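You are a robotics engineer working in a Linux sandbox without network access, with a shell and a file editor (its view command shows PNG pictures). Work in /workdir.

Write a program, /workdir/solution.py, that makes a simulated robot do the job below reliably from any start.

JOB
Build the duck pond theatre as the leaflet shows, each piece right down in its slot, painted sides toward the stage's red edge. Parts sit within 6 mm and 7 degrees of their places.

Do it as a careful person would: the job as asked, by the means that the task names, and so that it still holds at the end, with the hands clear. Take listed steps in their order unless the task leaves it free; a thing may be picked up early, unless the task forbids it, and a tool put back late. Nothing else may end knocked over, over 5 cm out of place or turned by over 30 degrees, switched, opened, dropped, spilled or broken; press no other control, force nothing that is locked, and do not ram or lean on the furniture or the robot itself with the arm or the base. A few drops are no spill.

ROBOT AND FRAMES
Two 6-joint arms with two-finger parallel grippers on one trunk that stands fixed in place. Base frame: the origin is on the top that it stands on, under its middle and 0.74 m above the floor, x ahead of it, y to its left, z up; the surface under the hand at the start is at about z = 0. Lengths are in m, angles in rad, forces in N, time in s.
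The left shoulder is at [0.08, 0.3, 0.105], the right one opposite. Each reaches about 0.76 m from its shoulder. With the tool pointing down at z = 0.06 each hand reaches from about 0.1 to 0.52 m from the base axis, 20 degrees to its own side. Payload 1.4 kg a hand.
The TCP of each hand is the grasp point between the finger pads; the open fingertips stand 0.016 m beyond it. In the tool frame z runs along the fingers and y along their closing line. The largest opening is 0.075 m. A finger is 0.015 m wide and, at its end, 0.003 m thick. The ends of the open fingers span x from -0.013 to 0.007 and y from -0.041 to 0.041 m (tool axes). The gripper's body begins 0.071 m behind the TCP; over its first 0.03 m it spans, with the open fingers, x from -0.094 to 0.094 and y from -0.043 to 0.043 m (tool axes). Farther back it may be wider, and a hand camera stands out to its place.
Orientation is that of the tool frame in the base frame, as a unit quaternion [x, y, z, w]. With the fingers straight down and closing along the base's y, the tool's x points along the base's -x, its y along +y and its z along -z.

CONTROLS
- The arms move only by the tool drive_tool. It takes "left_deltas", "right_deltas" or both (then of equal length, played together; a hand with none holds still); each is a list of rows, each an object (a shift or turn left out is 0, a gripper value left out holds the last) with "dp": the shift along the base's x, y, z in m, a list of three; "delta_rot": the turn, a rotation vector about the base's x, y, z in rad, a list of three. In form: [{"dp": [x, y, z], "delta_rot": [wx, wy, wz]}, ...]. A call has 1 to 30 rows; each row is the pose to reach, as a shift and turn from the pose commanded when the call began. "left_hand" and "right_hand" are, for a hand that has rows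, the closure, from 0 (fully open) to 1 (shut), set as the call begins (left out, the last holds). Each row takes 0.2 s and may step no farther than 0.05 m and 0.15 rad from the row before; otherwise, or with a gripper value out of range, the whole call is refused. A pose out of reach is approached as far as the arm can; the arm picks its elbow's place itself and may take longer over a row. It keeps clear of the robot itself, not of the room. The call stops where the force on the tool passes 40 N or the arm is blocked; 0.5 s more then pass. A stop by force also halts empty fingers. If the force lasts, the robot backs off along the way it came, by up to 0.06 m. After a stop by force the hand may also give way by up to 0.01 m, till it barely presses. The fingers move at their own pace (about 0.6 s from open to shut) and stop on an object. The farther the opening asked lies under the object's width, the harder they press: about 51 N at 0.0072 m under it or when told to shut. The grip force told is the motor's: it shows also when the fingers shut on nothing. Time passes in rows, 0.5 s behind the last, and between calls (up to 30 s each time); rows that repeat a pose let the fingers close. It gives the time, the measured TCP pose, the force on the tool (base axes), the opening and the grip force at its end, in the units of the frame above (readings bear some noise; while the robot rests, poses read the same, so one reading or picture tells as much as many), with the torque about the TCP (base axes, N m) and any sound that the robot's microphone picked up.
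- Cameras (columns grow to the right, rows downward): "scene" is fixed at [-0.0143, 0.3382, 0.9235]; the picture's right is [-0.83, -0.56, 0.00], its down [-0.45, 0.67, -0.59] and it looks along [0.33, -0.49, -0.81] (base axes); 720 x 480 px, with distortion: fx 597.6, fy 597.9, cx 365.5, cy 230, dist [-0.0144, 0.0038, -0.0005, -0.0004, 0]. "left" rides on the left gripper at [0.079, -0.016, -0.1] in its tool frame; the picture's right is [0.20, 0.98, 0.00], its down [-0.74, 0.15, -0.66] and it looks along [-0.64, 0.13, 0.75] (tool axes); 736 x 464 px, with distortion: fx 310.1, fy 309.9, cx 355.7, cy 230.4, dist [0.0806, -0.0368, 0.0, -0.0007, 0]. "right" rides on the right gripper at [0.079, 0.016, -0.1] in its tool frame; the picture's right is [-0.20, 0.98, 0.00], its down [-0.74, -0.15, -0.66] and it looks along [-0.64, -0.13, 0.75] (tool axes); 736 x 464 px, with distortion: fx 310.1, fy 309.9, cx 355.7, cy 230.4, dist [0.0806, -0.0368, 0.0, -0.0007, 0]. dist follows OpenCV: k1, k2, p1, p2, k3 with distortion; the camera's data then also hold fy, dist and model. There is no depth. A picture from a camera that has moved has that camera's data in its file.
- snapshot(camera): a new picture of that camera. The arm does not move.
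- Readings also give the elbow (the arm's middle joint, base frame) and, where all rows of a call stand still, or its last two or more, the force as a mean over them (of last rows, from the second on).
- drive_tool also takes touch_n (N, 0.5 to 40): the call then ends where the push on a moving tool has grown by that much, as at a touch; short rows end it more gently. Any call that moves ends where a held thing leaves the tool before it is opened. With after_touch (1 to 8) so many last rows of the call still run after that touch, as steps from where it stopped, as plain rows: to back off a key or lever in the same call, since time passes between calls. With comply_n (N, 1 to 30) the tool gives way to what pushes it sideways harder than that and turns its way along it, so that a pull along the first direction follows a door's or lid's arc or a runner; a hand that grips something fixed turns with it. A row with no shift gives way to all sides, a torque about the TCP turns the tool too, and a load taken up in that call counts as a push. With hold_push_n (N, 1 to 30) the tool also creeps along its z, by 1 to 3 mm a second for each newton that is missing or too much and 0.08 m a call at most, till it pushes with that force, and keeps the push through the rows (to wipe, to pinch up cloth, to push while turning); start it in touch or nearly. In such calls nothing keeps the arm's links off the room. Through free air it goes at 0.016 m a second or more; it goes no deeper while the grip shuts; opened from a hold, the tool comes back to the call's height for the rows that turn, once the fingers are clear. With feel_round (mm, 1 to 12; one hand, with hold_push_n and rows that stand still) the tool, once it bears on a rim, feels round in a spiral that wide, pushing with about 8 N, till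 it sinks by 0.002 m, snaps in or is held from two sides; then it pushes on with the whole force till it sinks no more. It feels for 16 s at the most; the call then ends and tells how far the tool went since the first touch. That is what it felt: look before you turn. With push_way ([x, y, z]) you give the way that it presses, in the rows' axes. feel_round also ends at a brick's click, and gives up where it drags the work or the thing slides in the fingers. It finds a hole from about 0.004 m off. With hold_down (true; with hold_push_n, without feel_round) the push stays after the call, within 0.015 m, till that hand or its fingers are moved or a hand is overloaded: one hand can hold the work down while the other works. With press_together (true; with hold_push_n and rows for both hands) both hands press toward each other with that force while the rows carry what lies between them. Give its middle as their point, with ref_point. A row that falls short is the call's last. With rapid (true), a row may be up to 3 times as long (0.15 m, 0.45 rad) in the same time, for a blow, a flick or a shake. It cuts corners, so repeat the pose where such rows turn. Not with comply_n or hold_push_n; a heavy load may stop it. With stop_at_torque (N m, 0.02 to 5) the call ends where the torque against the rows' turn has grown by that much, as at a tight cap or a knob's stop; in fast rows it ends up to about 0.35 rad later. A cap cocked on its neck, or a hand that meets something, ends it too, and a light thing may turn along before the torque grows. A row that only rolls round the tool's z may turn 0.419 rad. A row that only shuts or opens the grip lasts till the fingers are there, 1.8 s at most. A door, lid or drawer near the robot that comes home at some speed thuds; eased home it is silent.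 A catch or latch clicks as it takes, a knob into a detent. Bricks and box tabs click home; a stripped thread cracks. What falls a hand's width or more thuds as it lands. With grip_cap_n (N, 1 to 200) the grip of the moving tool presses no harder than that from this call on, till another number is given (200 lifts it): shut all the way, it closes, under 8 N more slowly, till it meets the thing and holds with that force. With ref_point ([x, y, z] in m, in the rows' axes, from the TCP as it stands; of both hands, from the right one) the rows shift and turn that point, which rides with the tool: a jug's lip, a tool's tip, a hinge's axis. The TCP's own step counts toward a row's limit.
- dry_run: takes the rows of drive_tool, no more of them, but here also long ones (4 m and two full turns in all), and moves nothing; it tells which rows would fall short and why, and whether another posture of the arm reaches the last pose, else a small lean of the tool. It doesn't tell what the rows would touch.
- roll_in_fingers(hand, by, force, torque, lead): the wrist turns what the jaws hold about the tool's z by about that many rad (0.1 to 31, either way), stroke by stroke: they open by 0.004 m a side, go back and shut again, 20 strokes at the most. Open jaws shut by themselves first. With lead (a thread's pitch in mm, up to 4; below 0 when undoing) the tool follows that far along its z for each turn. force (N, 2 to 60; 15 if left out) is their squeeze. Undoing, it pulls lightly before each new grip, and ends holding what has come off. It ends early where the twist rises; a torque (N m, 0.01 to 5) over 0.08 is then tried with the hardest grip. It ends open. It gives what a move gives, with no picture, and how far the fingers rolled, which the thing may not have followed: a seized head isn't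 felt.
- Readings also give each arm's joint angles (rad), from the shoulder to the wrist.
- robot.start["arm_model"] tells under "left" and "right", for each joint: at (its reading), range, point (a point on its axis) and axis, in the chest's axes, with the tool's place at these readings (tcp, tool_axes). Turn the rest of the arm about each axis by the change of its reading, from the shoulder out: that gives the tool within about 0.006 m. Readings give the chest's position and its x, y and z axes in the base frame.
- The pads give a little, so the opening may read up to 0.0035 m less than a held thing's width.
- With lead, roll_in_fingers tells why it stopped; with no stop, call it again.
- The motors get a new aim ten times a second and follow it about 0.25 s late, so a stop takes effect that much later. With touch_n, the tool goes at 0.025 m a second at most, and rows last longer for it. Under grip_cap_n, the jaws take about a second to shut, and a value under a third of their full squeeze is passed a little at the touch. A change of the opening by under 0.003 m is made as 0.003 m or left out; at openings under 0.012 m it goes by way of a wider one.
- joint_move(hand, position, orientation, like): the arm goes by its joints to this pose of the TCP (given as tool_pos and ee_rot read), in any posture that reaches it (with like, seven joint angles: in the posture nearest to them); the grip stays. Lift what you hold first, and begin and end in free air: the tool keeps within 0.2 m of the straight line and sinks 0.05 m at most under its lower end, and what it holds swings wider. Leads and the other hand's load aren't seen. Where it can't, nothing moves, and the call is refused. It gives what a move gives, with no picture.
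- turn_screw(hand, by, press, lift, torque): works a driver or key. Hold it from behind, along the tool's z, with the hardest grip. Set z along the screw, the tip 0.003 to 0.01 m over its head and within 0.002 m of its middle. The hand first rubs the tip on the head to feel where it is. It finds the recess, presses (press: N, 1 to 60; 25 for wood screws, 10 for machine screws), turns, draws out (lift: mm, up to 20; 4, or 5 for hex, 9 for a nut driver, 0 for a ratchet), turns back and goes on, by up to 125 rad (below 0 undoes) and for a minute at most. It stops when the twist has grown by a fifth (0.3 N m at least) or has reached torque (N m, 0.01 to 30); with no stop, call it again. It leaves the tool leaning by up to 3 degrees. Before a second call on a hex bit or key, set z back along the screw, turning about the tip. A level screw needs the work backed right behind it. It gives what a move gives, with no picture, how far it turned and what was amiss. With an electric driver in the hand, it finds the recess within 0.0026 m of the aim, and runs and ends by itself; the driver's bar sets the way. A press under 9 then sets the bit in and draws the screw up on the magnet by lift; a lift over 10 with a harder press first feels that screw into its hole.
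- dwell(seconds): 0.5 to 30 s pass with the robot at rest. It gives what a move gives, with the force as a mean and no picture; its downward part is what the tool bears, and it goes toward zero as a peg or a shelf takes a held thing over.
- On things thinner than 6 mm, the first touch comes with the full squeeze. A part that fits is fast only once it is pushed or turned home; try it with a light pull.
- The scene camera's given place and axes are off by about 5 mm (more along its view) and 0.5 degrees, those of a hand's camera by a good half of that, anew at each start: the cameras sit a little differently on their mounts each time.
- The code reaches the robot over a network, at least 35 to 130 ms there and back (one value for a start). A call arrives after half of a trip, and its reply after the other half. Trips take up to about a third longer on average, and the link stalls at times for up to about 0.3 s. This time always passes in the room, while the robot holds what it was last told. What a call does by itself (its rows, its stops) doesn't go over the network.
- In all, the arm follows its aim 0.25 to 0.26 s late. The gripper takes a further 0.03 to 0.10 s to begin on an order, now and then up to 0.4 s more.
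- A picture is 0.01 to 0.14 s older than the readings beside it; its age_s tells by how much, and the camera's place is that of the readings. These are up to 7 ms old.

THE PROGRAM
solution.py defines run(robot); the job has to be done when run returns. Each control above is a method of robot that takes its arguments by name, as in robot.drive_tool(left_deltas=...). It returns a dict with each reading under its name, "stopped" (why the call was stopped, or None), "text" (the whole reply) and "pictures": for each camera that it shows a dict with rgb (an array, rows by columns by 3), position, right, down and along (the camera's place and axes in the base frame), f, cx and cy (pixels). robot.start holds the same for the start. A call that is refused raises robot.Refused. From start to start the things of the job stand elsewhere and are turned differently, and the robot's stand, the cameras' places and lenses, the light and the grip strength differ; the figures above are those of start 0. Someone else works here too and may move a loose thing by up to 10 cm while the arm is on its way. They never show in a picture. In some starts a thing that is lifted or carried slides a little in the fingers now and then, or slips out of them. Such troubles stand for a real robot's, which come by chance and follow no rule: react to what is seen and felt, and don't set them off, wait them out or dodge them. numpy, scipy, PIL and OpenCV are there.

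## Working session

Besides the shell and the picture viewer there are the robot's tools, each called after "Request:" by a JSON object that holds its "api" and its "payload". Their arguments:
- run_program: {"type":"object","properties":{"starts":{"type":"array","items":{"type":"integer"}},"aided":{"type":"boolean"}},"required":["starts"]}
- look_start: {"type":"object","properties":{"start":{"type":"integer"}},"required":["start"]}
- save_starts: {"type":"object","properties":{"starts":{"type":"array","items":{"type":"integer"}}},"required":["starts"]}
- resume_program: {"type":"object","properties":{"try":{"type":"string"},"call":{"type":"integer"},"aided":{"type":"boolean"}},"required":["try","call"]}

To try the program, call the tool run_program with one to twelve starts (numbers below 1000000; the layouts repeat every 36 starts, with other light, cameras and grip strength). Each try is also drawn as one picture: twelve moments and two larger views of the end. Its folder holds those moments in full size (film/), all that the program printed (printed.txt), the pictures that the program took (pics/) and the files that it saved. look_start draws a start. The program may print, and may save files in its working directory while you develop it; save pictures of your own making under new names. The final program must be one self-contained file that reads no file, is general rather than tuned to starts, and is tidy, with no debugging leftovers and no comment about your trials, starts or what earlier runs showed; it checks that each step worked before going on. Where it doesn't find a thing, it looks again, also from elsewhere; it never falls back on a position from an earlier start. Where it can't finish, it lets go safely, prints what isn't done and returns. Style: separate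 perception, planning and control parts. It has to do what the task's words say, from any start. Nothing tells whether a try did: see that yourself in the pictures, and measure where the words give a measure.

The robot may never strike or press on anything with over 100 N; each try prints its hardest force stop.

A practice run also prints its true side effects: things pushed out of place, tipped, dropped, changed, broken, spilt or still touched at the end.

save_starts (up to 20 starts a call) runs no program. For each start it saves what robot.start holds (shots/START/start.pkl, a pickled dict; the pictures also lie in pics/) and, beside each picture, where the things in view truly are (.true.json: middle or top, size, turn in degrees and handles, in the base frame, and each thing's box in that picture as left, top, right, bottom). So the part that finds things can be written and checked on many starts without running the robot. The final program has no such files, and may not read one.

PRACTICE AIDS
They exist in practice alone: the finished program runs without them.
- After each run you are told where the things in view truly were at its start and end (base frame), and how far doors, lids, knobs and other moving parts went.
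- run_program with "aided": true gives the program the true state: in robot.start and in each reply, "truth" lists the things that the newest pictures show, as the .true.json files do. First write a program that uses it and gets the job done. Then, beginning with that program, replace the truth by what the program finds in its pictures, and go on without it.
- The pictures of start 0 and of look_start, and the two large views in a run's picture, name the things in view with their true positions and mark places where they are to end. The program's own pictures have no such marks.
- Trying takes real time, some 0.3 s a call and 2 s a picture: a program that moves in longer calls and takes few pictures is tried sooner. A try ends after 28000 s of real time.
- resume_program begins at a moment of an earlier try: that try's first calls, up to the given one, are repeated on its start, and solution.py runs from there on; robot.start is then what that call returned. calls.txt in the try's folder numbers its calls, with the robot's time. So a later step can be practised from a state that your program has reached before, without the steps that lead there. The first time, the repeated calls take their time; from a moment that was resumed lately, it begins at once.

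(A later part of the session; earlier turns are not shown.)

```bash
cd /workdir; cat src/p3_robot.py src/p4_edges.py
```

```text
# ======================================================================================
# The robot: kinematics and shape
# ======================================================================================

WIDEST_GAP = 0.075
# Sections of a finger in the tool's frame (mm): z, x from and to, inner and outer face beyond half the gap.
FINGER = np.array([(16, -4.4, 6.1, 0, 3), (4, -15.6, 6.1, 0, 5), (-5.7, -23.7, 6.1, 0.3, 6.5), (-49.6, -65.5, 6.6, 3.6, 22.9)])
FINGER_SHAPES = {side: Shape([Wedge(*np.multiply(pair, (1, 1, 1, side, side)), DARK) for pair in zip(FINGER, FINGER[1:])])
                 for side in (1, -1)}


def finger_balls():
    """Balls (x, y, z, radius in mm) that fill a finger, with smaller ones along the rim of its heel."""
    balls = []
    for z in (14.5, 10, 4, -3, -11, -21, -33, -45):
        back, front, inner, outer = (np.interp(-z, -FINGER[:, 0], FINGER[:, k]) for k in range(1, 5))
        radius = (outer - inner) / 2
        for x in np.linspace(back + 0.7 * radius, front - 0.7 * radius, int((front - back) / max(1.7 * radius, 5)) + 1):
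            balls.append((x, inner + radius, z, radius))
    balls += [(x, 19.5, -56.5, 5.5) for x in np.linspace(-88, 3, 11)] + [(x, 9, -56.5, 6) for x in (-87, -77, -67, 2)]
    balls += [(x, np.interp(-z, (30, 51), (13, 21)), z, 3.5) for x, z in
              ((-45, -32), (-51, -37), (-57, -42), (-65, -46), (-73, -50), (-81, -52), (4, -33), (4, -42), (4, -50))]
    return np.array(balls)


PAD = np.array([(x, 0, z) for z, back in ((14.5, -5), (10, -9), (5, -14), (0, -17)) for x in np.linspace(back, 5, 4)]) * MM
PINCH = PAD.mean(0)


class Chain:
    """One arm as built. Joint angles come as arrays of six, or stacks of them."""
    LOW = np.array([-2.583, -1.536, 0.035, -1.536, 0.035, -2.059])
    HIGH = np.array([3.019, 2.059, 3.054, 1.536, 3.107, 2.059])
    SHOULDER, UPPER, FORE, WRIST = 0.02, 0.264, np.array([0.245, 0, 0.06]), 0.074
    TOOL = np.array([0.044, 0, 0.1662])
    FLANGE = about(1, np.pi / 2)
    MASSES = np.array([0.9, 0.9, 0.45, 0.4, 0.7])

    def __init__(self, hand):
        self.side = 1 if hand == "right" else -1
        self.foot = np.array([0.06, -0.3 * self.side, 0.105])
        lens = np.array([79, 16.5 * self.side, -100])
        across, along = unit(np.array([[-0.203 * self.side, 0.979, 0], [-0.643, -0.133 * self.side, 0.754]]))
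        self.mount = pose(lens * MM, Rotation.from_matrix(np.c_[across, np.cross(along, across), along]).as_matrix())
        camera = lens + (8, 2 * self.side, -9)
        rigid = [(x, *ring) for x in np.linspace(-89, 2, 9) for side in (1, -1) for ring in ((38 * side, -77, 6), (30 * side, -67, 5.5))]
        rigid += [(x, y, -70, 8) for x in (-86, 0) for y in (-20, -7, 7, 20)]
        rigid += [(x, y, -85, 14) for x in np.linspace(-80, -7, 4) for y in np.linspace(-29, 29, 4)]
        rigid += [(-44, 0, z, 34) for z in (-115, -140, -165)] + [(-85, 0, -108, 20), (*camera, 20)]
        rigid += [(*spot, 8) for spot in np.linspace(camera, (-20, 0, -135), 8)[1:-1]]
        finger = finger_balls()
        self.hand = np.vstack([finger, finger * (1, -1, 1, 1), rigid]) * MM
        self.sliding = np.r_[np.ones(len(finger)), -np.ones(len(finger)), np.zeros(len(rigid))]
        self.radii = np.r_[self.hand[:, 3], [0.04] * 2, [0.042] * 7, [0.042] * 6]
        self.berth = self.radii + np.r_[np.where(self.sliding, 0.002, 0.008), [0.015] * 15]

    def frames(self, q):
        """The tool's pose, a point on each joint's axis, and the axes."""
        q = np.moveaxis(np.asarray(q, float), -1, 0)
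        turret = about(2, self.side * q[0])
        upper, fore = turret @ about(1, q[1]), turret @ about(1, q[1] + q[2] - np.pi / 2)
        wrist = fore @ about(1, q[3])
        head = wrist @ about(2, self.side * (np.pi / 2 - q[4]))
        tool = head @ about(0, self.side * q[5]) @ self.FLANGE
        links = [0 * turret[..., 0], self.SHOULDER * turret[..., 0], self.UPPER * upper[..., 2], fore @ self.FORE,
                 self.WRIST * wrist[..., 0], 0 * turret[..., 0]]
        points = self.foot + np.cumsum(np.stack(links, -2), -2)
        axes = [self.side * turret[..., 2]] + [turret[..., 1]] * 3 + [-self.side * wrist[..., 2], self.side * head[..., 0]]
        return pose(points[..., 5, :] + tool @ self.TOOL, tool), points, np.stack(axes, -2)

    def tool(self, q):
        return self.frames(q)[0]

    def rates(self, q):
        """How the tool shifts and turns with each joint."""
        tool, points, axes = self.frames(q)
        return np.r_[np.cross(axes, tool[:3, 3] - points).T, axes.T]

    def solve(self, tool):
        """The joint angles for a pose of the tool; not a number where the arm is too short."""
        wrist = tool[..., :3, 3] - tool[..., :3, :3] @ self.TOOL - self.foot
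        yaw = np.arctan2(wrist[..., 1], wrist[..., 0])
        head = about(2, -yaw) @ tool[..., :3, :3] @ self.FLANGE.T
        swing = np.arcsin(np.clip(head[..., 1, 0], -1, 1))
        pitch = np.arctan2(-head[..., 0, 0], -head[..., 2, 0]) + np.pi / 2
        rest = about(2, -swing) @ about(1, -pitch) @ head
        out = np.hypot(wrist[..., 0], wrist[..., 1]) - self.SHOULDER - self.WRIST * np.cos(pitch)
        up = wrist[..., 2] + self.WRIST * np.sin(pitch)
        fore = np.linalg.norm(self.FORE)
        cosine = (out ** 2 + up ** 2 - self.UPPER ** 2 - fore ** 2) / (2 * self.UPPER * fore)
        bend = np.arccos(np.where(np.abs(cosine) < 1, cosine, np.nan))
        shoulder = np.arctan2(out, up) - np.arctan2(fore * np.sin(bend), self.UPPER + fore * np.cos(bend))
        elbow = bend + np.arctan2(self.FORE[2], self.FORE[0])
        return np.stack([self.side * yaw, shoulder, elbow, pitch - shoulder - elbow + np.pi / 2, np.pi / 2 - self.side * swing,
                         self.side * np.arctan2(rest[..., 2, 1], rest[..., 1, 1])], -1)

    def margin(self, q):
        """How far the joints are from their limits, and the arm from a straight elbow or a wrist over the shoulder."""
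        fore = q[..., 1] + q[..., 2]
        out = (self.SHOULDER + self.UPPER * np.sin(q[..., 1]) + self.FORE[0] * np.sin(fore) - self.FORE[2] * np.cos(fore)
               + self.WRIST * np.sin(fore + q[..., 3]))
        least = np.min([np.minimum(q - self.LOW, self.HIGH - q).min(-1), 0.35 * (q[..., 2] - 0.3),
                        0.5 * (np.sin(q[..., 4]) - 0.15), 2 * (out - 0.04)], axis=0)
        return np.nan_to_num(least, nan=-1)

    def load(self, q):
        """The torques of the arm's weight about its joints."""
        tool, points, axes = self.frames(q)
        centres = np.concatenate([(points[..., 1:5, :] + points[..., 2:, :]) / 2, carry(tool, [(-0.04, 0, -0.11)])], -2)
        carried = np.triu(np.ones((6, 6)))[:, 1:] * self.MASSES * 9.81
        moments = carried @ centres - carried.sum(1)[:, None] * points
        return moments[..., 0] * axes[..., 1] - moments[..., 1] * axes[..., 0]

    def hand_balls(self, gap):
        return self.hand[:, :3] + np.outer(self.sliding, (0, gap / 2, 0))

    def balls(self, q, gap):
        """The centres of balls that fill the hand, the wrist (2), the forearm (7) and the upper arm (6)."""
        tool, points, axes = self.frames(q)
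        shoulder, elbow, wrist, head = (points[..., k:k + 1, :] for k in range(1, 5))
        return np.concatenate([carry(tool, self.hand_balls(gap)), head, head - 0.045 * self.side * axes[..., 4:5, :],
                               wrist + (elbow - wrist) * np.linspace(0, 1, 7)[:, None],
                               elbow + (shoulder - elbow) * np.linspace(0, 1, 7)[1:, None]], -2)


CHAINS = {hand: Chain(hand) for hand in HANDS}


def finger_bodies(tool, gap):
    return [Body(FINGER_SHAPES[side], tool @ pose((0, side * gap / 2, 0))) for side in (1, -1)]
# ======================================================================================
# Perception: fitting the model's edges to pictures
# ======================================================================================


def tones(colours):
    """Colours in a space where shade counts for little and hue for much."""
    logs = np.log(colours + np.float32(25))
    return logs - np.float32(0.25) * (logs[..., :1] + logs[..., 1:2] + logs[..., 2:])


class View:
    """A picture, its lens, the pose of its camera in the board's frame, and how far off the robot covers each pixel."""

    def __init__(self, picture):
        self.image = np.asarray(picture["rgb"], np.float32)
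        self.size = np.array(self.image.shape[1::-1])
        self.focal = np.array([picture["f"], picture.get("fy", picture["f"])])
        self.centre = np.array([picture["cx"], picture["cy"]])
        self.lens = np.array(picture.get("dist", np.zeros(5)), float)
        axes = Rotation.from_matrix(np.c_[picture["right"], picture["down"], picture["along"]]).as_matrix()
        self.told = pose(picture["position"], axes)
        self.pose = self.told.copy()
        self.cover = np.full(self.image.shape[:2], np.inf, np.float32)
        self._slopes = {}

    def pixels(self, local):
        x, y = (local[..., :2] / np.maximum(local[..., 2:], 1e-3)).T
        k1, k2, p1, p2, k3 = self.lens
        r = np.minimum(x * x + y * y, 2.4)
        gain = 1 + r * (k1 + r * (k2 + r * k3))
        bent = np.stack([x * gain + 2 * p1 * x * y + p2 * (r + 2 * x * x),
                         y * gain + 2 * p2 * x * y + p1 * (r + 2 * y * y)]).T
        return bent * self.focal + self.centre

    def project(self, points):
        return self.pixels(carry(inverse(self.pose), points))

    def pixel_rates(self, points):
        """How the points' pixels change as they move, n x 2 x 3."""
        here = self.project(points)
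        return np.stack([(self.project(points + step) - here) / 1e-5 for step in np.eye(3) * 1e-5], axis=2)

    def rays(self, pixels):
        matrix = np.array([[self.focal[0], 0, self.centre[0]], [0, self.focal[1], self.centre[1]], [0, 0, 1]])
        flat = cv2.undistortPoints(np.asarray(pixels, float).reshape(-1, 1, 2), matrix, self.lens)[:, 0]
        return unit(np.c_[flat, np.ones(len(flat))]) @ self.pose[:3, :3].T

    def shows(self, points, border=4):
        local = carry(inverse(self.pose), points)
        pixels = self.pixels(local)
        shown = (local[:, 2] > 0.02) & (pixels > border).all(1) & (pixels < self.size - 1 - border).all(1)
        cells = pixels[shown].astype(int)
        shown[shown] = local[shown, 2] < self.cover[cells[:, 1], cells[:, 0]]
        return shown

    def cover_with(self, centres, radii):
        local = carry(inverse(self.pose), centres)
        for index in np.argsort(-local[:, 2]):
            spot, radius = local[index], radii[index]
            way = unit(spot)
            sideways = unit(np.cross(way, (0.1, 1, 0)))
            rim = spot + 1.1 * radius * ellipse(0, 0, 1) @ np.array([sideways, np.cross(way, sideways)])
            if rim[:, 2].max() > 0.01 and way[2] > 0.15:
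                rim[:, 2] = np.maximum(rim[:, 2], 0.01)
                outline = cv2.convexHull(self.pixels(rim).astype(np.int32))
                cv2.fillConvexPoly(self.cover, outline, float(spot[2] - radius))

    def colours(self, pixels):
        grid = np.asarray(pixels, np.float32).reshape(len(pixels), -1, 2)
        found = cv2.remap(self.image, grid[..., 0], grid[..., 1], cv2.INTER_LINEAR, borderMode=cv2.BORDER_REPLICATE)
        return found.reshape(*np.shape(pixels)[:-1], 3)

    def slopes(self, blur):
        """Gradients of the tones along columns and rows, scaled so that a step's peak is its height."""
        if blur not in self._slopes:
            soft = cv2.GaussianBlur(tones(self.image), (0, 0), blur)
            self._slopes[blur] = np.concatenate(np.gradient(soft, axis=(1, 0)), axis=2) * 2.5 * blur
        return self._slopes[blur]


def trace(origin, rays, bodies, shrink=0.0):
    """The distance to the first body along each ray, and the colour expected there."""
    reach = np.full(len(rays), np.inf)
    colours = np.where(rays[:, 2:] < -0.3, TABLE, WALL).astype(float)
    for body in bodies:
        start, ways = carry(inverse(body.pose), origin), rays @ body.pose[:3, :3]
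        middle, radius = (body.shape.low + body.shape.high) / 2, np.linalg.norm(body.shape.high - body.shape.low) / 2
        offset = middle - start
        near = np.flatnonzero(offset @ offset - np.maximum(ways @ offset, 0) ** 2 < (radius + MM) ** 2)
        for solid in body.shape.solids if len(near) else ():
            hit, distance, colour = solid.cast(start, ways[near], shrink, body.pose[2, :3])
            nearer = distance < reach[near[hit]]
            hit = near[hit[nearer]]
            reach[hit], colours[hit] = distance[nearer], colour[nearer]
    return reach, colours


class Edges:
    """The edge points of a body that a view should show, with the step in tone expected across each."""
    LEAST_STEP = 0.12

    def __init__(self, view, body, scene, pitch=4.0):
        self.view, self.body = view, body
        shape, eye = body.shape, view.pose[:3, 3]
        points = carry(body.pose, shape.points)
        facing = np.einsum("nfc,nc->nf", shape.facets, shape.points - carry(inverse(body.pose), eye))
        chosen = np.flatnonzero(view.shows(points) & (facing[:, 0] * facing[:, 1] <= 0))
        along = view.project(points[chosen] + shape.directions[chosen] @ body.pose[:3, :3].T * shape.SPACING)
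        along -= view.project(points[chosen])
        dense = shape.rank[chosen] < np.linalg.norm(along, axis=1) / pitch
        for finger in scene:
            if finger.shape in FINGER_SHAPES.values() and finger is not body:
                dense &= finger.shape.distance(carry(inverse(finger.pose), points[chosen])) > 1.5 * MM
        chosen, along = chosen[dense], unit(along[dense])
        lengths = np.linalg.norm(points[chosen] - eye, axis=1)
        clear = trace(eye, unit(points[chosen] - eye), scene, 0.3 * MM)[0] > lengths - 0.5 * MM
        chosen, along, lengths = chosen[clear], along[clear], lengths[clear]
        normals, steps = np.c_[-along[:, 1], along[:, 0]], np.zeros((len(chosen), 3))
        if len(chosen):
            pixels = view.project(points[chosen])
            sides = tones(trace(eye, view.rays(np.r_[pixels + 1.3 * normals, pixels - 1.3 * normals]), scene)[1])
            steps = sides[:len(chosen)] - sides[len(chosen):]
        strong = np.linalg.norm(steps, axis=1) > self.LEAST_STEP
        self.index, self.normals = chosen[strong], normals[strong]
        self.heights, self.tints = np.linalg.norm(steps[strong], axis=1), unit(steps[strong])
        self.tolerances = np.hypot(0.9, 0.25 * MM * view.focal[0] / lengths[strong])
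        self.found = self.strengths = self.misses = self.light = None

    def __len__(self):
        return len(self.index)

    def points(self):
        return carry(self.body.pose, self.body.shape.points[self.index])

    def search(self, span, most=4):
        """Finds the likeliest real edges along each point's normal, within span pixels."""
        offsets = np.arange(-span - 1, span + 1.01, 0.5)
        pixels = self.view.project(self.points())
        line = pixels[:, None] + offsets[:, None] * self.normals[:, None]
        along = np.c_[self.normals[:, 1], -self.normals[:, 0]][:, None]
        profile = sum(self.view.colours(line + side * along) for side in (-1, 0, 1)) / 3
        self.light = np.clip((profile[:, np.abs(offsets) <= 1.5].max((1, 2)) - 40) / 50, 0, 1)
        plain, steps = (p[:, 3:] + p[:, 2:-1] - p[:, 1:-2] - p[:, :-3] for p in (profile, tones(profile)))
        sizes = np.linalg.norm(steps, axis=2)
        matching = np.einsum("nkc,nc->nk", steps, self.tints) / (sizes + 1e-6)
        plain = np.linalg.norm(plain - 0.5 * plain.mean(2, keepdims=True), axis=2)
        response = np.where(matching > 0.3, np.sqrt(np.abs(matching)) * plain, 0)
        before, here, after = response[:, :-2], response[:, 1:-1], response[:, 2:]
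        peak = (here >= before) & (here > after) & (before > 0) & (after > 0)
        strength = np.clip((sizes[:, 1:-1] - 0.02) / (0.3 * self.heights[:, None] + 0.03), 0, 1)
        strength *= peak * np.clip(1.4 * matching[:, 1:-1], 0, 1)
        places = offsets[2:-3] + 0.25 + 0.25 * (before - after) / np.minimum(before - 2 * here + after, -1e-6)
        best = np.argsort(-strength + 0.01 * np.abs(offsets[2:-3]), axis=1)[:, :most]
        self.strengths = np.take_along_axis(strength, best, 1)
        places = np.where(self.strengths > 0, np.take_along_axis(places, best, 1), 0)
        self.found = places + (pixels * self.normals).sum(1)[:, None]

    def weigh(self, width):
        """Each point's distance to its best edge at this width of doubt, and its weight."""
        gaps = self.found - (self.view.project(self.points()) * self.normals).sum(1)[:, None]
        weights = self.strengths / (1 + (gaps / width) ** 2) ** 2
        best = weights.argmax(1)[:, None]
        gaps, strengths = np.take_along_axis(gaps, best, 1)[:, 0], np.take_along_axis(self.strengths, best, 1)[:, 0]
        self.misses = np.where(strengths > 0.2, np.abs(gaps) / self.tolerances, np.inf)
        return gaps, weights.max(1)


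class Fit:
    """Moves the loose cameras and bodies, within their joint covariance, till the model's edges meet the pictures'."""
    NOISE = 0.9

    def __init__(self, views, targets, scene, loose, covariance):
        self.views, self.targets, self.scene, self.loose = views, targets, scene, loose
        self.start = [thing.pose.copy() for thing in loose]
        values, vectors = np.linalg.eigh(covariance)
        kept = values > 1e-14
        self.root = vectors[:, kept] * np.sqrt(values[kept])
        self.state = np.zeros(kept.sum())
        self.information = np.eye(kept.sum())
        self.sets = []

    def _place(self, state):
        self.state = state
        for thing, start, step in zip(self.loose, self.start, (self.root @ state).reshape(-1, 6)):
            thing.pose = nudged(start, step)

    def _sample(self, pitch):
        sets = (Edges(view, body, self.scene, pitch) for view in self.views for body in self.targets)
        self.sets = [edges for edges in sets if len(edges)]

    def _rates(self, edges):
        points = edges.points()
        rates = edges.view.pixel_rates(points)
        full = np.zeros((len(points), 2, len(self.root)))
        for place, thing in enumerate(self.loose):
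            sign = 1 if thing is edges.body else -1 if thing is edges.view else 0
            if sign:
                arms = (points - thing.pose[:3, 3])[:, None]
                full[:, :, 6 * place:6 * place + 6] = sign * np.concatenate([rates, np.cross(arms, rates)], axis=2)
        return full @ self.root

    def hunt(self, rng, draws=500):
        """A random search that narrows down on the best overlap of the edges, from blurred to sharp."""
        width = np.eye(len(self.state)) * 1.3
        for _ in range(9):
            self._sample(9.0)
            if not self.sets:
                return
            rates = [self._rates(edges) for edges in self.sets]
            across = np.vstack([np.einsum("nc,ncp->np", e.normals, r) for e, r in zip(self.sets, rates)])
            doubt = np.percentile(np.linalg.norm(across @ width, axis=1), 75)
            if doubt < 1.6:
                return
            blur = min((1.5, 2.5, 4.0, 7.0), key=lambda b: abs(b - 0.35 * doubt))
            for _ in range(2):
                centre = np.zeros(len(self.state)) if _ == 0 else centre
                steps = centre + rng.standard_normal((draws, len(self.state))) @ width.T
                steps[0] = centre
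                scores = self._overlap(rates, steps, blur, rng) - 0.002 * np.square(self.state + steps).sum(1)
                best = steps[np.argsort(-scores)[:draws // 25]]
                weights = np.linspace(1, 0.1, len(best)) ** 3
                centre = weights @ best / weights.sum()
                width = np.linalg.cholesky(0.7 * np.cov(best.T).reshape(width.shape) + 0.3 * width @ width.T * 0.6)
            self._place(self.state + centre)

    def _overlap(self, rates, steps, blur, rng):
        total, count = np.zeros(len(steps)), 0
        share = min(1.0, 350 / sum(len(edges) for edges in self.sets))
        for edges, rate in zip(self.sets, rates):
            some = rng.random(len(edges)) < share
            view = edges.view
            pixels = view.project(edges.points()[some]) + np.einsum("ncp,sp->snc", rate[some], steps)
            cells = np.clip(np.rint(pixels).astype(int), 0, view.size - 1)
            pattern = (edges.normals[some, :, None] * edges.tints[some, None]).reshape(-1, 6)
            slopes = view.slopes(blur)[cells[..., 1], cells[..., 0]]
            match = np.einsum("snk,nk->sn", slopes, pattern)
            match = np.maximum(match, 0) ** 2 / (np.linalg.norm(slopes, axis=2) + 1e-6)
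            total += np.tanh(match / (0.4 * edges.heights[some] + 0.04)).sum(1)
            count += some.sum()
        return total / max(count, 1)

    def refine(self, stages=((7, (4.0, 2.5, 1.6)), (3, (1.2, 0.8, 0.8)))):
        for span, widths in stages:
            self._sample(4.0)
            for edges in self.sets:
                edges.search(span)
            across = [np.einsum("nc,ncp->np", edges.normals, self._rates(edges)) for edges in self.sets]
            for width in np.repeat(widths, 2):
                self.information, pull = np.eye(len(self.state)), -self.state
                for edges, rates in zip(self.sets, across):
                    gaps, weights = edges.weigh(width)
                    weighted = rates.T * weights / max(self.NOISE, width) ** 2
                    self.information = self.information + weighted @ rates
                    pull = pull + weighted @ gaps
                self._place(self.state + np.linalg.solve(self.information, pull))
        for edges in self.sets:
            edges.weigh(1.0)
        return self

    def covariance(self):
        return self.root @ np.linalg.solve(self.information, self.root.T)

    def support(self, body=None):
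        """How many edge points should show in fair light, and the share that lie on a real edge."""
        sets = [edges for edges in self.sets if body in (None, edges.body)]
        count = sum(edges.light.sum() for edges in sets)
        return count, float(sum(edges.light[edges.misses < 1].sum() for edges in sets) / max(count, 1))
```

```bash
cd /workdir; cat src/p5_belief.py src/p6_eyes.py
```

```text
# ======================================================================================
# Perception: what is known of the arms' errors and of where things are
# ======================================================================================


def read_joints(reply, hand):
    """The joint angles are told coarsely, so they are refined by the tool's pose. The third of seven is not a joint."""
    chain, q = CHAINS[hand], np.delete(reply[hand + "_joint angles"], 2)
    tool = pose(reply[hand + "_tool_pos"], Rotation.from_quat(reply[hand + "_ee_rot"]).as_matrix())
    rates, noise = chain.rates(q), spread([0.17] * 3, [1] * 3)
    return q + rates.T @ np.linalg.solve(rates @ rates.T + noise, difference(tool, chain.tool(q)))


class Belief:
    """A Kalman filter over named blocks of six numbers: joint errors, or small steps from an anchoring pose."""
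    DRIFT = np.array([0.0012, 0.0009, 0.0012, 0.002, 0.002, 0.003])

    def __init__(self):
        self.blocks, self.anchors, self.carriers = {}, {}, {}
        self.state, self.covariance = np.zeros(0), np.zeros((0, 0))
        self.readings, self.ways, self.gaps = {}, {hand: np.zeros(6) for hand in HANDS}, {}
        for hand, chain in CHAINS.items():
            self.reset((hand, "foot"), spread([0.004] * 3, [0.015] * 3), pose(chain.foot))
            self.reset((hand, "mount"), spread([0.0025] * 3, [0.0045] * 3), chain.mount)
            self.reset((hand, "zero"), spread(0.008, 0.01, 0.01, 0.03, 0.04, 0.04))
            self.reset((hand, "flex"), spread(0, 0.0004, 0.0005, 0.003, 0.005, 0), values=(0, 0.0008, 0.0012, 0.007, 0.013, 0))
            self.reset((hand, "play"), spread(0.001, 0, 0, 0.0015, 0.0015, 0.001), values=(0.002, 0, 0, 0.001, 0.001, 0))
            self.reset((hand, "drift"), spread(self.DRIFT))

    def reset(self, name, covariance, anchor=None, carrier=None, values=0):
        if name not in self.blocks:
            self.blocks[name] = slice(len(self.state), len(self.state) + 6)
            self.state, self.covariance = np.pad(self.state, (0, 6)), np.pad(self.covariance, (0, 6))
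        block = self.blocks[name]
        self.covariance[block] = self.covariance[:, block] = 0
        self.state[block], self.covariance[block, block] = values, covariance
        self.anchors[name], self.carriers[name] = anchor, carrier

    def loosen(self, name, covariance):
        self.covariance[self.blocks[name], self.blocks[name]] += covariance

    def renew(self, name, covariance):
        """Keeps a thing's pose, but with this doubt in place of what was learnt."""
        self.reset(name, covariance, self[name], self.carriers[name])

    def doubt(self, name):
        return self.covariance[self.blocks[name], self.blocks[name]]

    def __getitem__(self, name):
        values = self.state[self.blocks[name]]
        return values if self.anchors[name] is None else nudged(self.anchors[name], values)

    def note(self, reply):
        for hand in HANDS:
            self.read(hand, read_joints(reply, hand), reply[hand + "_finger_gap"])

    def read(self, hand, joints, gap):
        """Takes in new readings; the part of the joints' errors that follows no rule fades as the arm moves."""
        moved = joints - self.readings.get(hand, joints)
        self.readings[hand], self.gaps[hand] = joints, gap
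        self.ways[hand] = np.clip(self.ways[hand] + moved / 0.002, -1, 1)
        kept = np.exp(-np.linalg.norm(moved) / 0.6)
        block = self.blocks[hand, "drift"]
        self.state[block] *= kept
        self.covariance[block] *= kept
        self.covariance[:, block] *= kept
        self.loosen((hand, "drift"), spread(self.DRIFT) * (1 - kept ** 2))

    def shake(self, hand, ways, shaken):
        """Joints that have swung to and fro are anywhere in their play."""
        self.ways[hand] = ways
        self.loosen((hand, "drift"), spread(0.0008 * shaken))

    def joint_errors(self, hand, joints, ways):
        """True joint angles less those read, for joints that last moved the given ways."""
        load = CHAINS[hand].load(joints)
        slack = np.where(np.isin(np.arange(6), (0, 5)), -ways, np.tanh(load / 0.05))
        return self[hand, "zero"] + self[hand, "drift"] + self[hand, "flex"] * load + self[hand, "play"] * slack

    def joints(self, hand):
        return self.readings[hand] + self.joint_errors(hand, self.readings[hand], self.ways[hand])

    def stand(self, hand):
        """The frame that an arm's chain is given in, in the board's frame."""
        return inverse(self["board"]) @ self[hand, "foot"] @ pose(-CHAINS[hand].foot)

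    def tool(self, hand):
        return self.stand(hand) @ CHAINS[hand].tool(self.joints(hand))

    def frame(self, carrier):
        """The frame that a piece's pose is kept in: that of a hand, of another thing or, with no carrier, of the board."""
        return self.tool(carrier) if carrier in HANDS else self.where(carrier) if carrier else np.eye(4)

    def lineage(self, name):
        """The name, that of its carrier, that of the carrier's carrier, and so on."""
        return [name] + self.lineage(self.carriers.get(name)) if name else []

    def where(self, name):
        """The pose of a camera, the stage or a piece in the board's frame."""
        if name in HANDS:
            return self.tool(name) @ self[name, "mount"]
        if name == "scene":
            return inverse(self["board"]) @ self[name]
        return self.frame(self.carriers[name]) @ self[name]

    def _rates(self, function, *names):
        """How a pose that depends on the board and on these hands and things changes with the state."""
        blocks = [block for key, block in self.blocks.items() if key == "board" or key in names or key[0] in names]
        here, rates = function(), np.zeros((6, len(self.state)))
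        for index in np.r_[tuple(blocks)]:
            if self.covariance[index, index] > 0:
                self.state[index] += 1e-6
                rates[:, index] = difference(function(), here) / 1e-6
                self.state[index] -= 1e-6
        return rates

    def rates(self, names):
        return np.vstack([self._rates(lambda: self.where(name), *self.lineage(name)) for name in names])

    def absorb(self, rates, prior, steps, posterior):
        """Takes in a fit that began with the prior covariance and ended at these steps with the posterior one."""
        gain = self.covariance @ rates.T @ np.linalg.pinv(prior, rcond=1e-13, hermitian=True)
        self.state += gain @ steps
        self.covariance -= gain @ (prior - posterior) @ gain.T
        self.covariance = (self.covariance + self.covariance.T) / 2

    def hand_over(self, name, carrier):
        """From now on the piece moves with this carrier."""
        def relative():
            return inverse(self.frame(carrier)) @ self.where(name)

        block, change = self.blocks[name], np.eye(len(self.state))
        change[block] = self._rates(relative, *self.lineage(name), *self.lineage(carrier))
        self.anchors[name], self.carriers[name], self.state[block] = relative(), carrier, 0
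        self.covariance = change @ self.covariance @ change.T

    def lay_flat(self, name):
        """A piece that hangs free in a hand lies flat between the pads, whatever was thought before."""
        grip, block = self[name], self.blocks[name]
        normal = grip[:3, np.abs(grip[1, :3]).argmax()]
        axes = turn(np.cross(normal, (0, np.sign(normal[1]), 0))) @ grip[:3, :3]
        spot = carry(inverse(grip), PINCH) * (np.abs(axes[1]) < 0.5)
        self.anchors[name], self.state[block] = pose(PINCH - axes @ spot, axes), 0
        across = np.r_[block][[1, 3, 5]]
        self.covariance[across] = self.covariance[:, across] = 0
        self.let_slip(name, spread(0.0002, 0.0002, 0.0002, 0.006, 0.004, 0.006))

    def slip(self, name, covariance):
        """The covariance of a held piece's step, given that about the pinch in the tool's axes."""
        return swung(covariance, self[name][:3, 3] - PINCH)

    def let_slip(self, name, covariance):
        self.loosen(name, self.slip(name, covariance))
# ======================================================================================
# Perception: the world as seen
# ======================================================================================


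class Thing(Body):
    """A loose body, known to the belief by its name."""

    def __init__(self, name, shape, part=None):
        super().__init__(shape, np.eye(4))
        self.name, self.part, self.lost = name, part, False

    def outline(self, count):
        """So many points on its edges, in the board's frame."""
        return carry(self.pose, self.shape.some(count))


class World:
    """The board, the stage, the pieces and the room, in the board's frame."""
    IN_SLOT = spread(0.0002, 0.0005, 0.0002, 0.003, 0.012, 0.008)
    TIPPED = spread(0.0002, 0.0005, 0.0004, 0.003, 0.04, 0.008)
    BRUSHED = spread(0.0006, 0.0006, 0, 0, 0, 0.004)

    def __init__(self):
        self.belief, kit = Belief(), kit_list()
        self.board, self.room, self.trunk = (Body(shape, np.eye(4)) for shape in (board_shape(), room_shape(), trunk_shape()))
        self.stage = Thing("stage", stage_shape(kit))
        self.pieces = {part.name: Thing(part.name, part.shape, part) for part in kit}
        self.belief.reset("stage", 4 * self.BRUSHED, np.eye(4))
        for part in kit:
            self.belief.reset(part.name, self.IN_SLOT + (4 * self.BRUSHED if part.rests_on else 0), part.rack)

    def update(self):
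        self.trunk.pose = inverse(self.belief["board"])
        for thing in (self.stage, *self.pieces.values()):
            thing.pose = self.belief.where(thing.name)

    def bodies(self):
        self.update()
        return [self.board, self.stage] + [piece for piece in self.pieces.values() if not piece.lost]

    def is_built_in(self, body):
        return body in self.pieces.values() and not body.lost and "stage" in self.belief.lineage(body.name)

    def leaning(self, piece, lean):
        """The piece's seat when it, or what bears it, leans forward by this angle in the stage."""
        foot = pose((piece.part.seat[0, 3], 0, STAGE_TOP * MM))
        return self.belief.where("stage") @ foot @ pose(rotation=about(1, -lean)) @ inverse(foot) @ piece.part.seat

    def giving_way(self, body, piece, play):
        """The body as it stands once a hand at the piece's seat has brushed it aside in its slot."""
        side = np.sign(piece.part.seat[0, 3] - body.part.seat[0, 3]) if self.is_built_in(body) else 0
        return Body(body.shape, self.leaning(body, side * play)) if side else body

    def holder(self, piece):
        return self.belief.carriers[piece.name] if self.belief.carriers[piece.name] in HANDS else None

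    def held_by(self, hand):
        return next((piece for piece in self.pieces.values() if self.holder(piece) == hand), None)

    def bearers(self, piece):
        return [self.pieces[name] for name in piece.part.rests_on]

    def riders(self, piece):
        return [rider for rider in self.pieces.values() if self.belief.carriers[rider.name] == piece.name and not rider.lost]

    def goal(self, piece):
        """Where the piece belongs, given how the stage and the pieces that are to bear it stand now."""
        seat = piece.part.seat
        goal, bearers = self.belief.where("stage") @ seat, self.bearers(piece)
        places = [self.belief.where(bearer.name) @ inverse(bearer.part.seat) for bearer in bearers]
        if len(bearers) == 1:
            return pose((*(places[0] @ seat)[:2, 3], goal[2, 3]), goal[:3, :3])
        if len(bearers) == 2:
            ends = [carry(place, (*bearer.part.seat[:2, 3], seat[2, 3])) for place, bearer in zip(places, bearers)]
            across = ends[0] - ends[1]
            return pose((*np.mean(ends, 0)[:2], goal[2, 3]), about(2, np.arctan2(-across[0], across[1])))
        return goal

    def offsets(self, piece):
        """How far the two ends of the piece's tabs are from where they belong."""
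        ends = np.array([(0, 1, 0), (0, -1, 0)]) * piece.part.span
        return carry(self.belief.where(piece.name), ends) - carry(self.goal(piece), ends)

    def standoff(self, piece):
        """How far a piece that is to hang on its bearer is behind that, at the tip of its hook."""
        return carry(inverse(self.belief.where(piece.part.rests_on[0])) @ self.belief.where(piece.name), (0, 0, -HOOK_LENGTH * MM))[0]

    def landmarks(self, piece):
        """What a camera should see while the piece goes in: the piece here and in its seat, and the two ends of that."""
        span, drop = piece.part.span, 0.03 * bool(piece.part.rests_on)
        ends = itertools.product([-0.012], np.add.outer((-span, span), (-0.005, 0.005)).ravel(), np.array([2, 4, 6, 8]) * MM - drop)
        return np.vstack([piece.outline(15), carry(self.goal(piece), np.vstack([piece.shape.some(20), *ends]))])

    def height(self, piece):
        return self.offsets(piece)[:, 2].max()

    def is_seated(self, piece, height=0.002):
        slant = np.linalg.norm(difference(self.belief.where(piece.name), self.goal(piece))[3:])
        return (np.abs(self.offsets(piece)) < (0.003, 0.003, height)).all() and slant < 0.11

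    def overhang(self, piece):
        """How far leaning has taken the middle of a seated piece from its place."""
        middle = (piece.shape.low + piece.shape.high) / 2
        return abs(carry(inverse(self.leaning(piece, 0)) @ self.belief.where(piece.name), middle)[0] - middle[0])

    def jolt(self, thing):
        """The covariance of the jump that a thing makes when it slides in the fingers or is knocked."""
        if self.holder(thing):
            return self.belief.slip(thing.name, spread(0.005, 0, 0.005, 0, 0.07, 0))
        if thing is self.stage or (thing.part.rests_on and self.belief.carriers[thing.name] is None):
            return spread(0.005, 0.005, 0, 0, 0, 0.04)
        return spread(0.0005, 0.001, 0.004, 0.04, 0.03, 0.01)

    def arm_balls(self, hand, q=None, gap=None):
        """The balls that fill an arm, as it stands or at other joint angles."""
        belief = self.belief
        return carry(belief.stand(hand), CHAINS[hand].balls(belief.joints(hand) if q is None else q, gap or belief.gaps[hand]))

    def read_balls(self, hand, q, gap=None):
        """The same balls in the base frame, where the robot takes them to be from its readings."""
        return CHAINS[hand].balls(q - self.belief.joint_errors(hand, q, np.zeros(6)), gap or self.belief.gaps[hand])


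class Eyes:
    """Takes pictures and corrects the belief by them."""
    CAMERA_NOISE = spread([0.0001] * 3, [0.0007] * 3)
    PIECE_NOISE = spread([0.00008] * 3, [0.0008] * 3)
    FEWEST, GOOD = 20, 0.55

    def __init__(self, robot, world):
        self.robot, self.world, self.belief = robot, world, world.belief
        self.rng, self.last_view = np.random.default_rng(0), None

    def view(self, camera):
        view = View(self.robot.snapshot(camera=camera)["pictures"][camera])
        view.camera, self.last_view = camera, view
        return view

    def place(self, view):
        """Gives the view its camera's pose and marks what the arms hide; returns all that may show in it."""
        scene = self.world.bodies()
        view.pose = self.belief.where(view.camera)
        view.cover[:] = np.inf
        for hand, chain in CHAINS.items():
            solid = np.ones(len(chain.radii), bool)
            if view.camera != "scene":
                solid[:len(chain.hand)] = chain.hand[:, 2] < (-0.05 if hand == view.camera else -0.04)
                scene += finger_bodies(self.belief.tool(hand), self.belief.gaps[hand])
            balls = self.world.arm_balls(hand)
            solid &= np.linalg.norm(balls - view.pose[:3, 3], axis=1) > chain.radii + 0.03
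            view.cover_with(balls[solid], chain.radii[solid] + (0.005 if hand == view.camera else 0.008))
        return scene

    def fit(self, view, targets, jolted=None, size=1):
        """Fits the targets to a view, perhaps allowing that one of them has jumped."""
        scene, things = self.place(view), [target for target in targets if target is not self.world.board]
        rates, covariance = self.belief.rates([view.camera] + [thing.name for thing in things]), self.belief.covariance.copy()
        if jolted:
            block = self.belief.blocks[jolted.name]
            covariance[block, block] += size ** 2 * self.world.jolt(jolted)
        prior = rates @ covariance @ rates.T + block_diag(self.CAMERA_NOISE, *[self.PIECE_NOISE] * len(things))
        fit = Fit([view], targets, scene, [view, *things], prior)
        fit.hunt(self.rng)
        fit.refine()
        fit.evidence, supports = (covariance, rates, prior), {target: fit.support(target) for target in targets}
        fit.shares = {target: share for target, (count, share) in supports.items() if count >= self.FEWEST}
        fit.merit = sum((count * share + 6) / (count + 12) for count, share in supports.values())
        fit.merit -= 0 if jolted is None else 0.05 if self.world.holder(jolted) else 0.2
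        fit.least = min(fit.shares.values(), default=0)
        fit.jolted = jolted
        REPORT(fit, 0)
        return fit

    def best_fit(self, view, targets):
        """The plain fit, or one in which a target that fits poorly has jumped, if that is better by enough."""
        best = self.fit(view, targets)
        for target in sorted(best.shares, key=best.shares.get):
            loose = None if target is self.world.board else target
            for size in (1, 2.5):
                if best.shares.get(target, 1) < (0.9 if size == 1 and loose and self.world.holder(loose) else 0.68):
                    best = max(best, self.fit(view, targets, loose, size), key=lambda fit: fit.merit)
        if best.jolted:
            SAY("jolted", best.jolted.name)
        return best

    def take_in(self, fit):
        self.belief.covariance = fit.evidence[0]
        self.belief.absorb(*fit.evidence[1:], fit.root @ fit.state, fit.covariance())
        self.world.update()

    def look(self, camera, *pieces):
        return self.examine(self.view(camera), *pieces)

    def examine(self, view, *pieces):
        """Corrects the belief by a picture, unless the camera itself seems out of place.
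        Tells of each thing that should show in it whether it was there."""
        board, stage = self.world.board, self.world.stage
        targets, sight = [board, stage, *pieces], {}
        while True:
            best = self.best_fit(view, targets)
            anchored = board in best.shares or (stage in best.shares and best.jolted is not stage)
            if not best.shares or ((board in sight or stage in sight) and not anchored):
                break
            if best.least >= self.GOOD:
                self.take_in(best)
                sight.update(dict.fromkeys(best.shares, True))
                break
            worst = min(best.shares, key=best.shares.get)
            sight[worst] = False
            targets = [target for target in targets if target is not worst]
        self.world.update()
        return sight

    def calibrate_mount(self, hand):
        """Finds where the camera sits on the hand from the outline of the fingers."""
        view, name = self.view(hand), (hand, "mount")
        fingers, chain = finger_bodies(np.eye(4), self.belief.gaps[hand]), CHAINS[hand]
        prior = self.belief.doubt(name) + 4 * self.CAMERA_NOISE
        best = None
        for _ in range(3):
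            view.pose = self.belief[name]
            rear = chain.hand[:, 2] < -0.04
            view.cover_with(chain.hand_balls(self.belief.gaps[hand])[rear][:-7], chain.hand[rear, 3][:-7] + 0.01)
            fit = Fit([view], fingers, fingers, [view], prior)
            fit.hunt(self.rng)
            fit.refine()
            if best is None or fit.support()[1] > best.support()[1]:
                best = fit
            if best.support()[1] > 0.8:
                break
        REPORT(best, 0)
        if best.support()[1] > 0.55:
            self.belief.absorb(np.eye(len(self.belief.state))[self.belief.blocks[name]], prior, best.root @ best.state, best.covariance())
        return best.support()[1] > 0.55

    def find_board(self):
        """Finds the board anywhere on the table, first by its colours and then by its edges."""
        view = self.view("scene")
        if "scene" not in self.belief.blocks:
            self.belief.reset("scene", spread([0.006] * 3, [0.009] * 3), view.told)
        self.belief.reset("board", np.zeros((6, 6)), np.eye(4))
        self.place(view)
        above = np.array([0, 0, 50.0])
        rays = unit(np.array(list(itertools.product(np.arange(-0.135, 0.23, 0.012), np.arange(-0.405, 0.41, 0.015), [0]))) - above)
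        reach, colours = trace(above, rays, [self.world.board, self.world.stage])
        spots = above + rays * np.minimum(reach, above[2])[:, None]
        soft = cv2.GaussianBlur(view.image, (0, 0), 2.5)
        centre, span = np.array([0.32, -0.1, 0.0]), np.array([0.16, 0.28, 0.3])
        for count in ((13, 23, 7), (7, 7, 7), (7, 7, 7)):
            guesses = centre + span * np.array(list(itertools.product(*(np.linspace(-1, 1, n) for n in count))))
            frames = pose(guesses * (1, 1, 0), about(2, guesses[:, 2]))
            centre, span = guesses[np.argmax([likeness(view, soft, carry(frame, spots), colours) for frame in frames])], 2.4 * span / count
        self.belief.reset("board", spread(0.008, 0.008, 0.002, 0, 0, 0.025), pose(centre * (1, 1, 0), about(2, centre[2])))
        return self.look("scene").get(self.world.board, False)


def likeness(view, image, points, colours):
    """How well the colours of a picture at these points go with those expected."""
    shown = view.shows(points)
    if shown.sum() < 0.2 * len(points):
        return -1.0
    cells = view.project(points[shown]).astype(int)
    seen, expected = image[cells[:, 1], cells[:, 0]], colours[shown]
    seen, expected = seen - seen.mean(0), expected - expected.mean(0)
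    return (seen * expected).sum() / np.sqrt((seen ** 2).sum() * (expected ** 2).sum() + 1)
```

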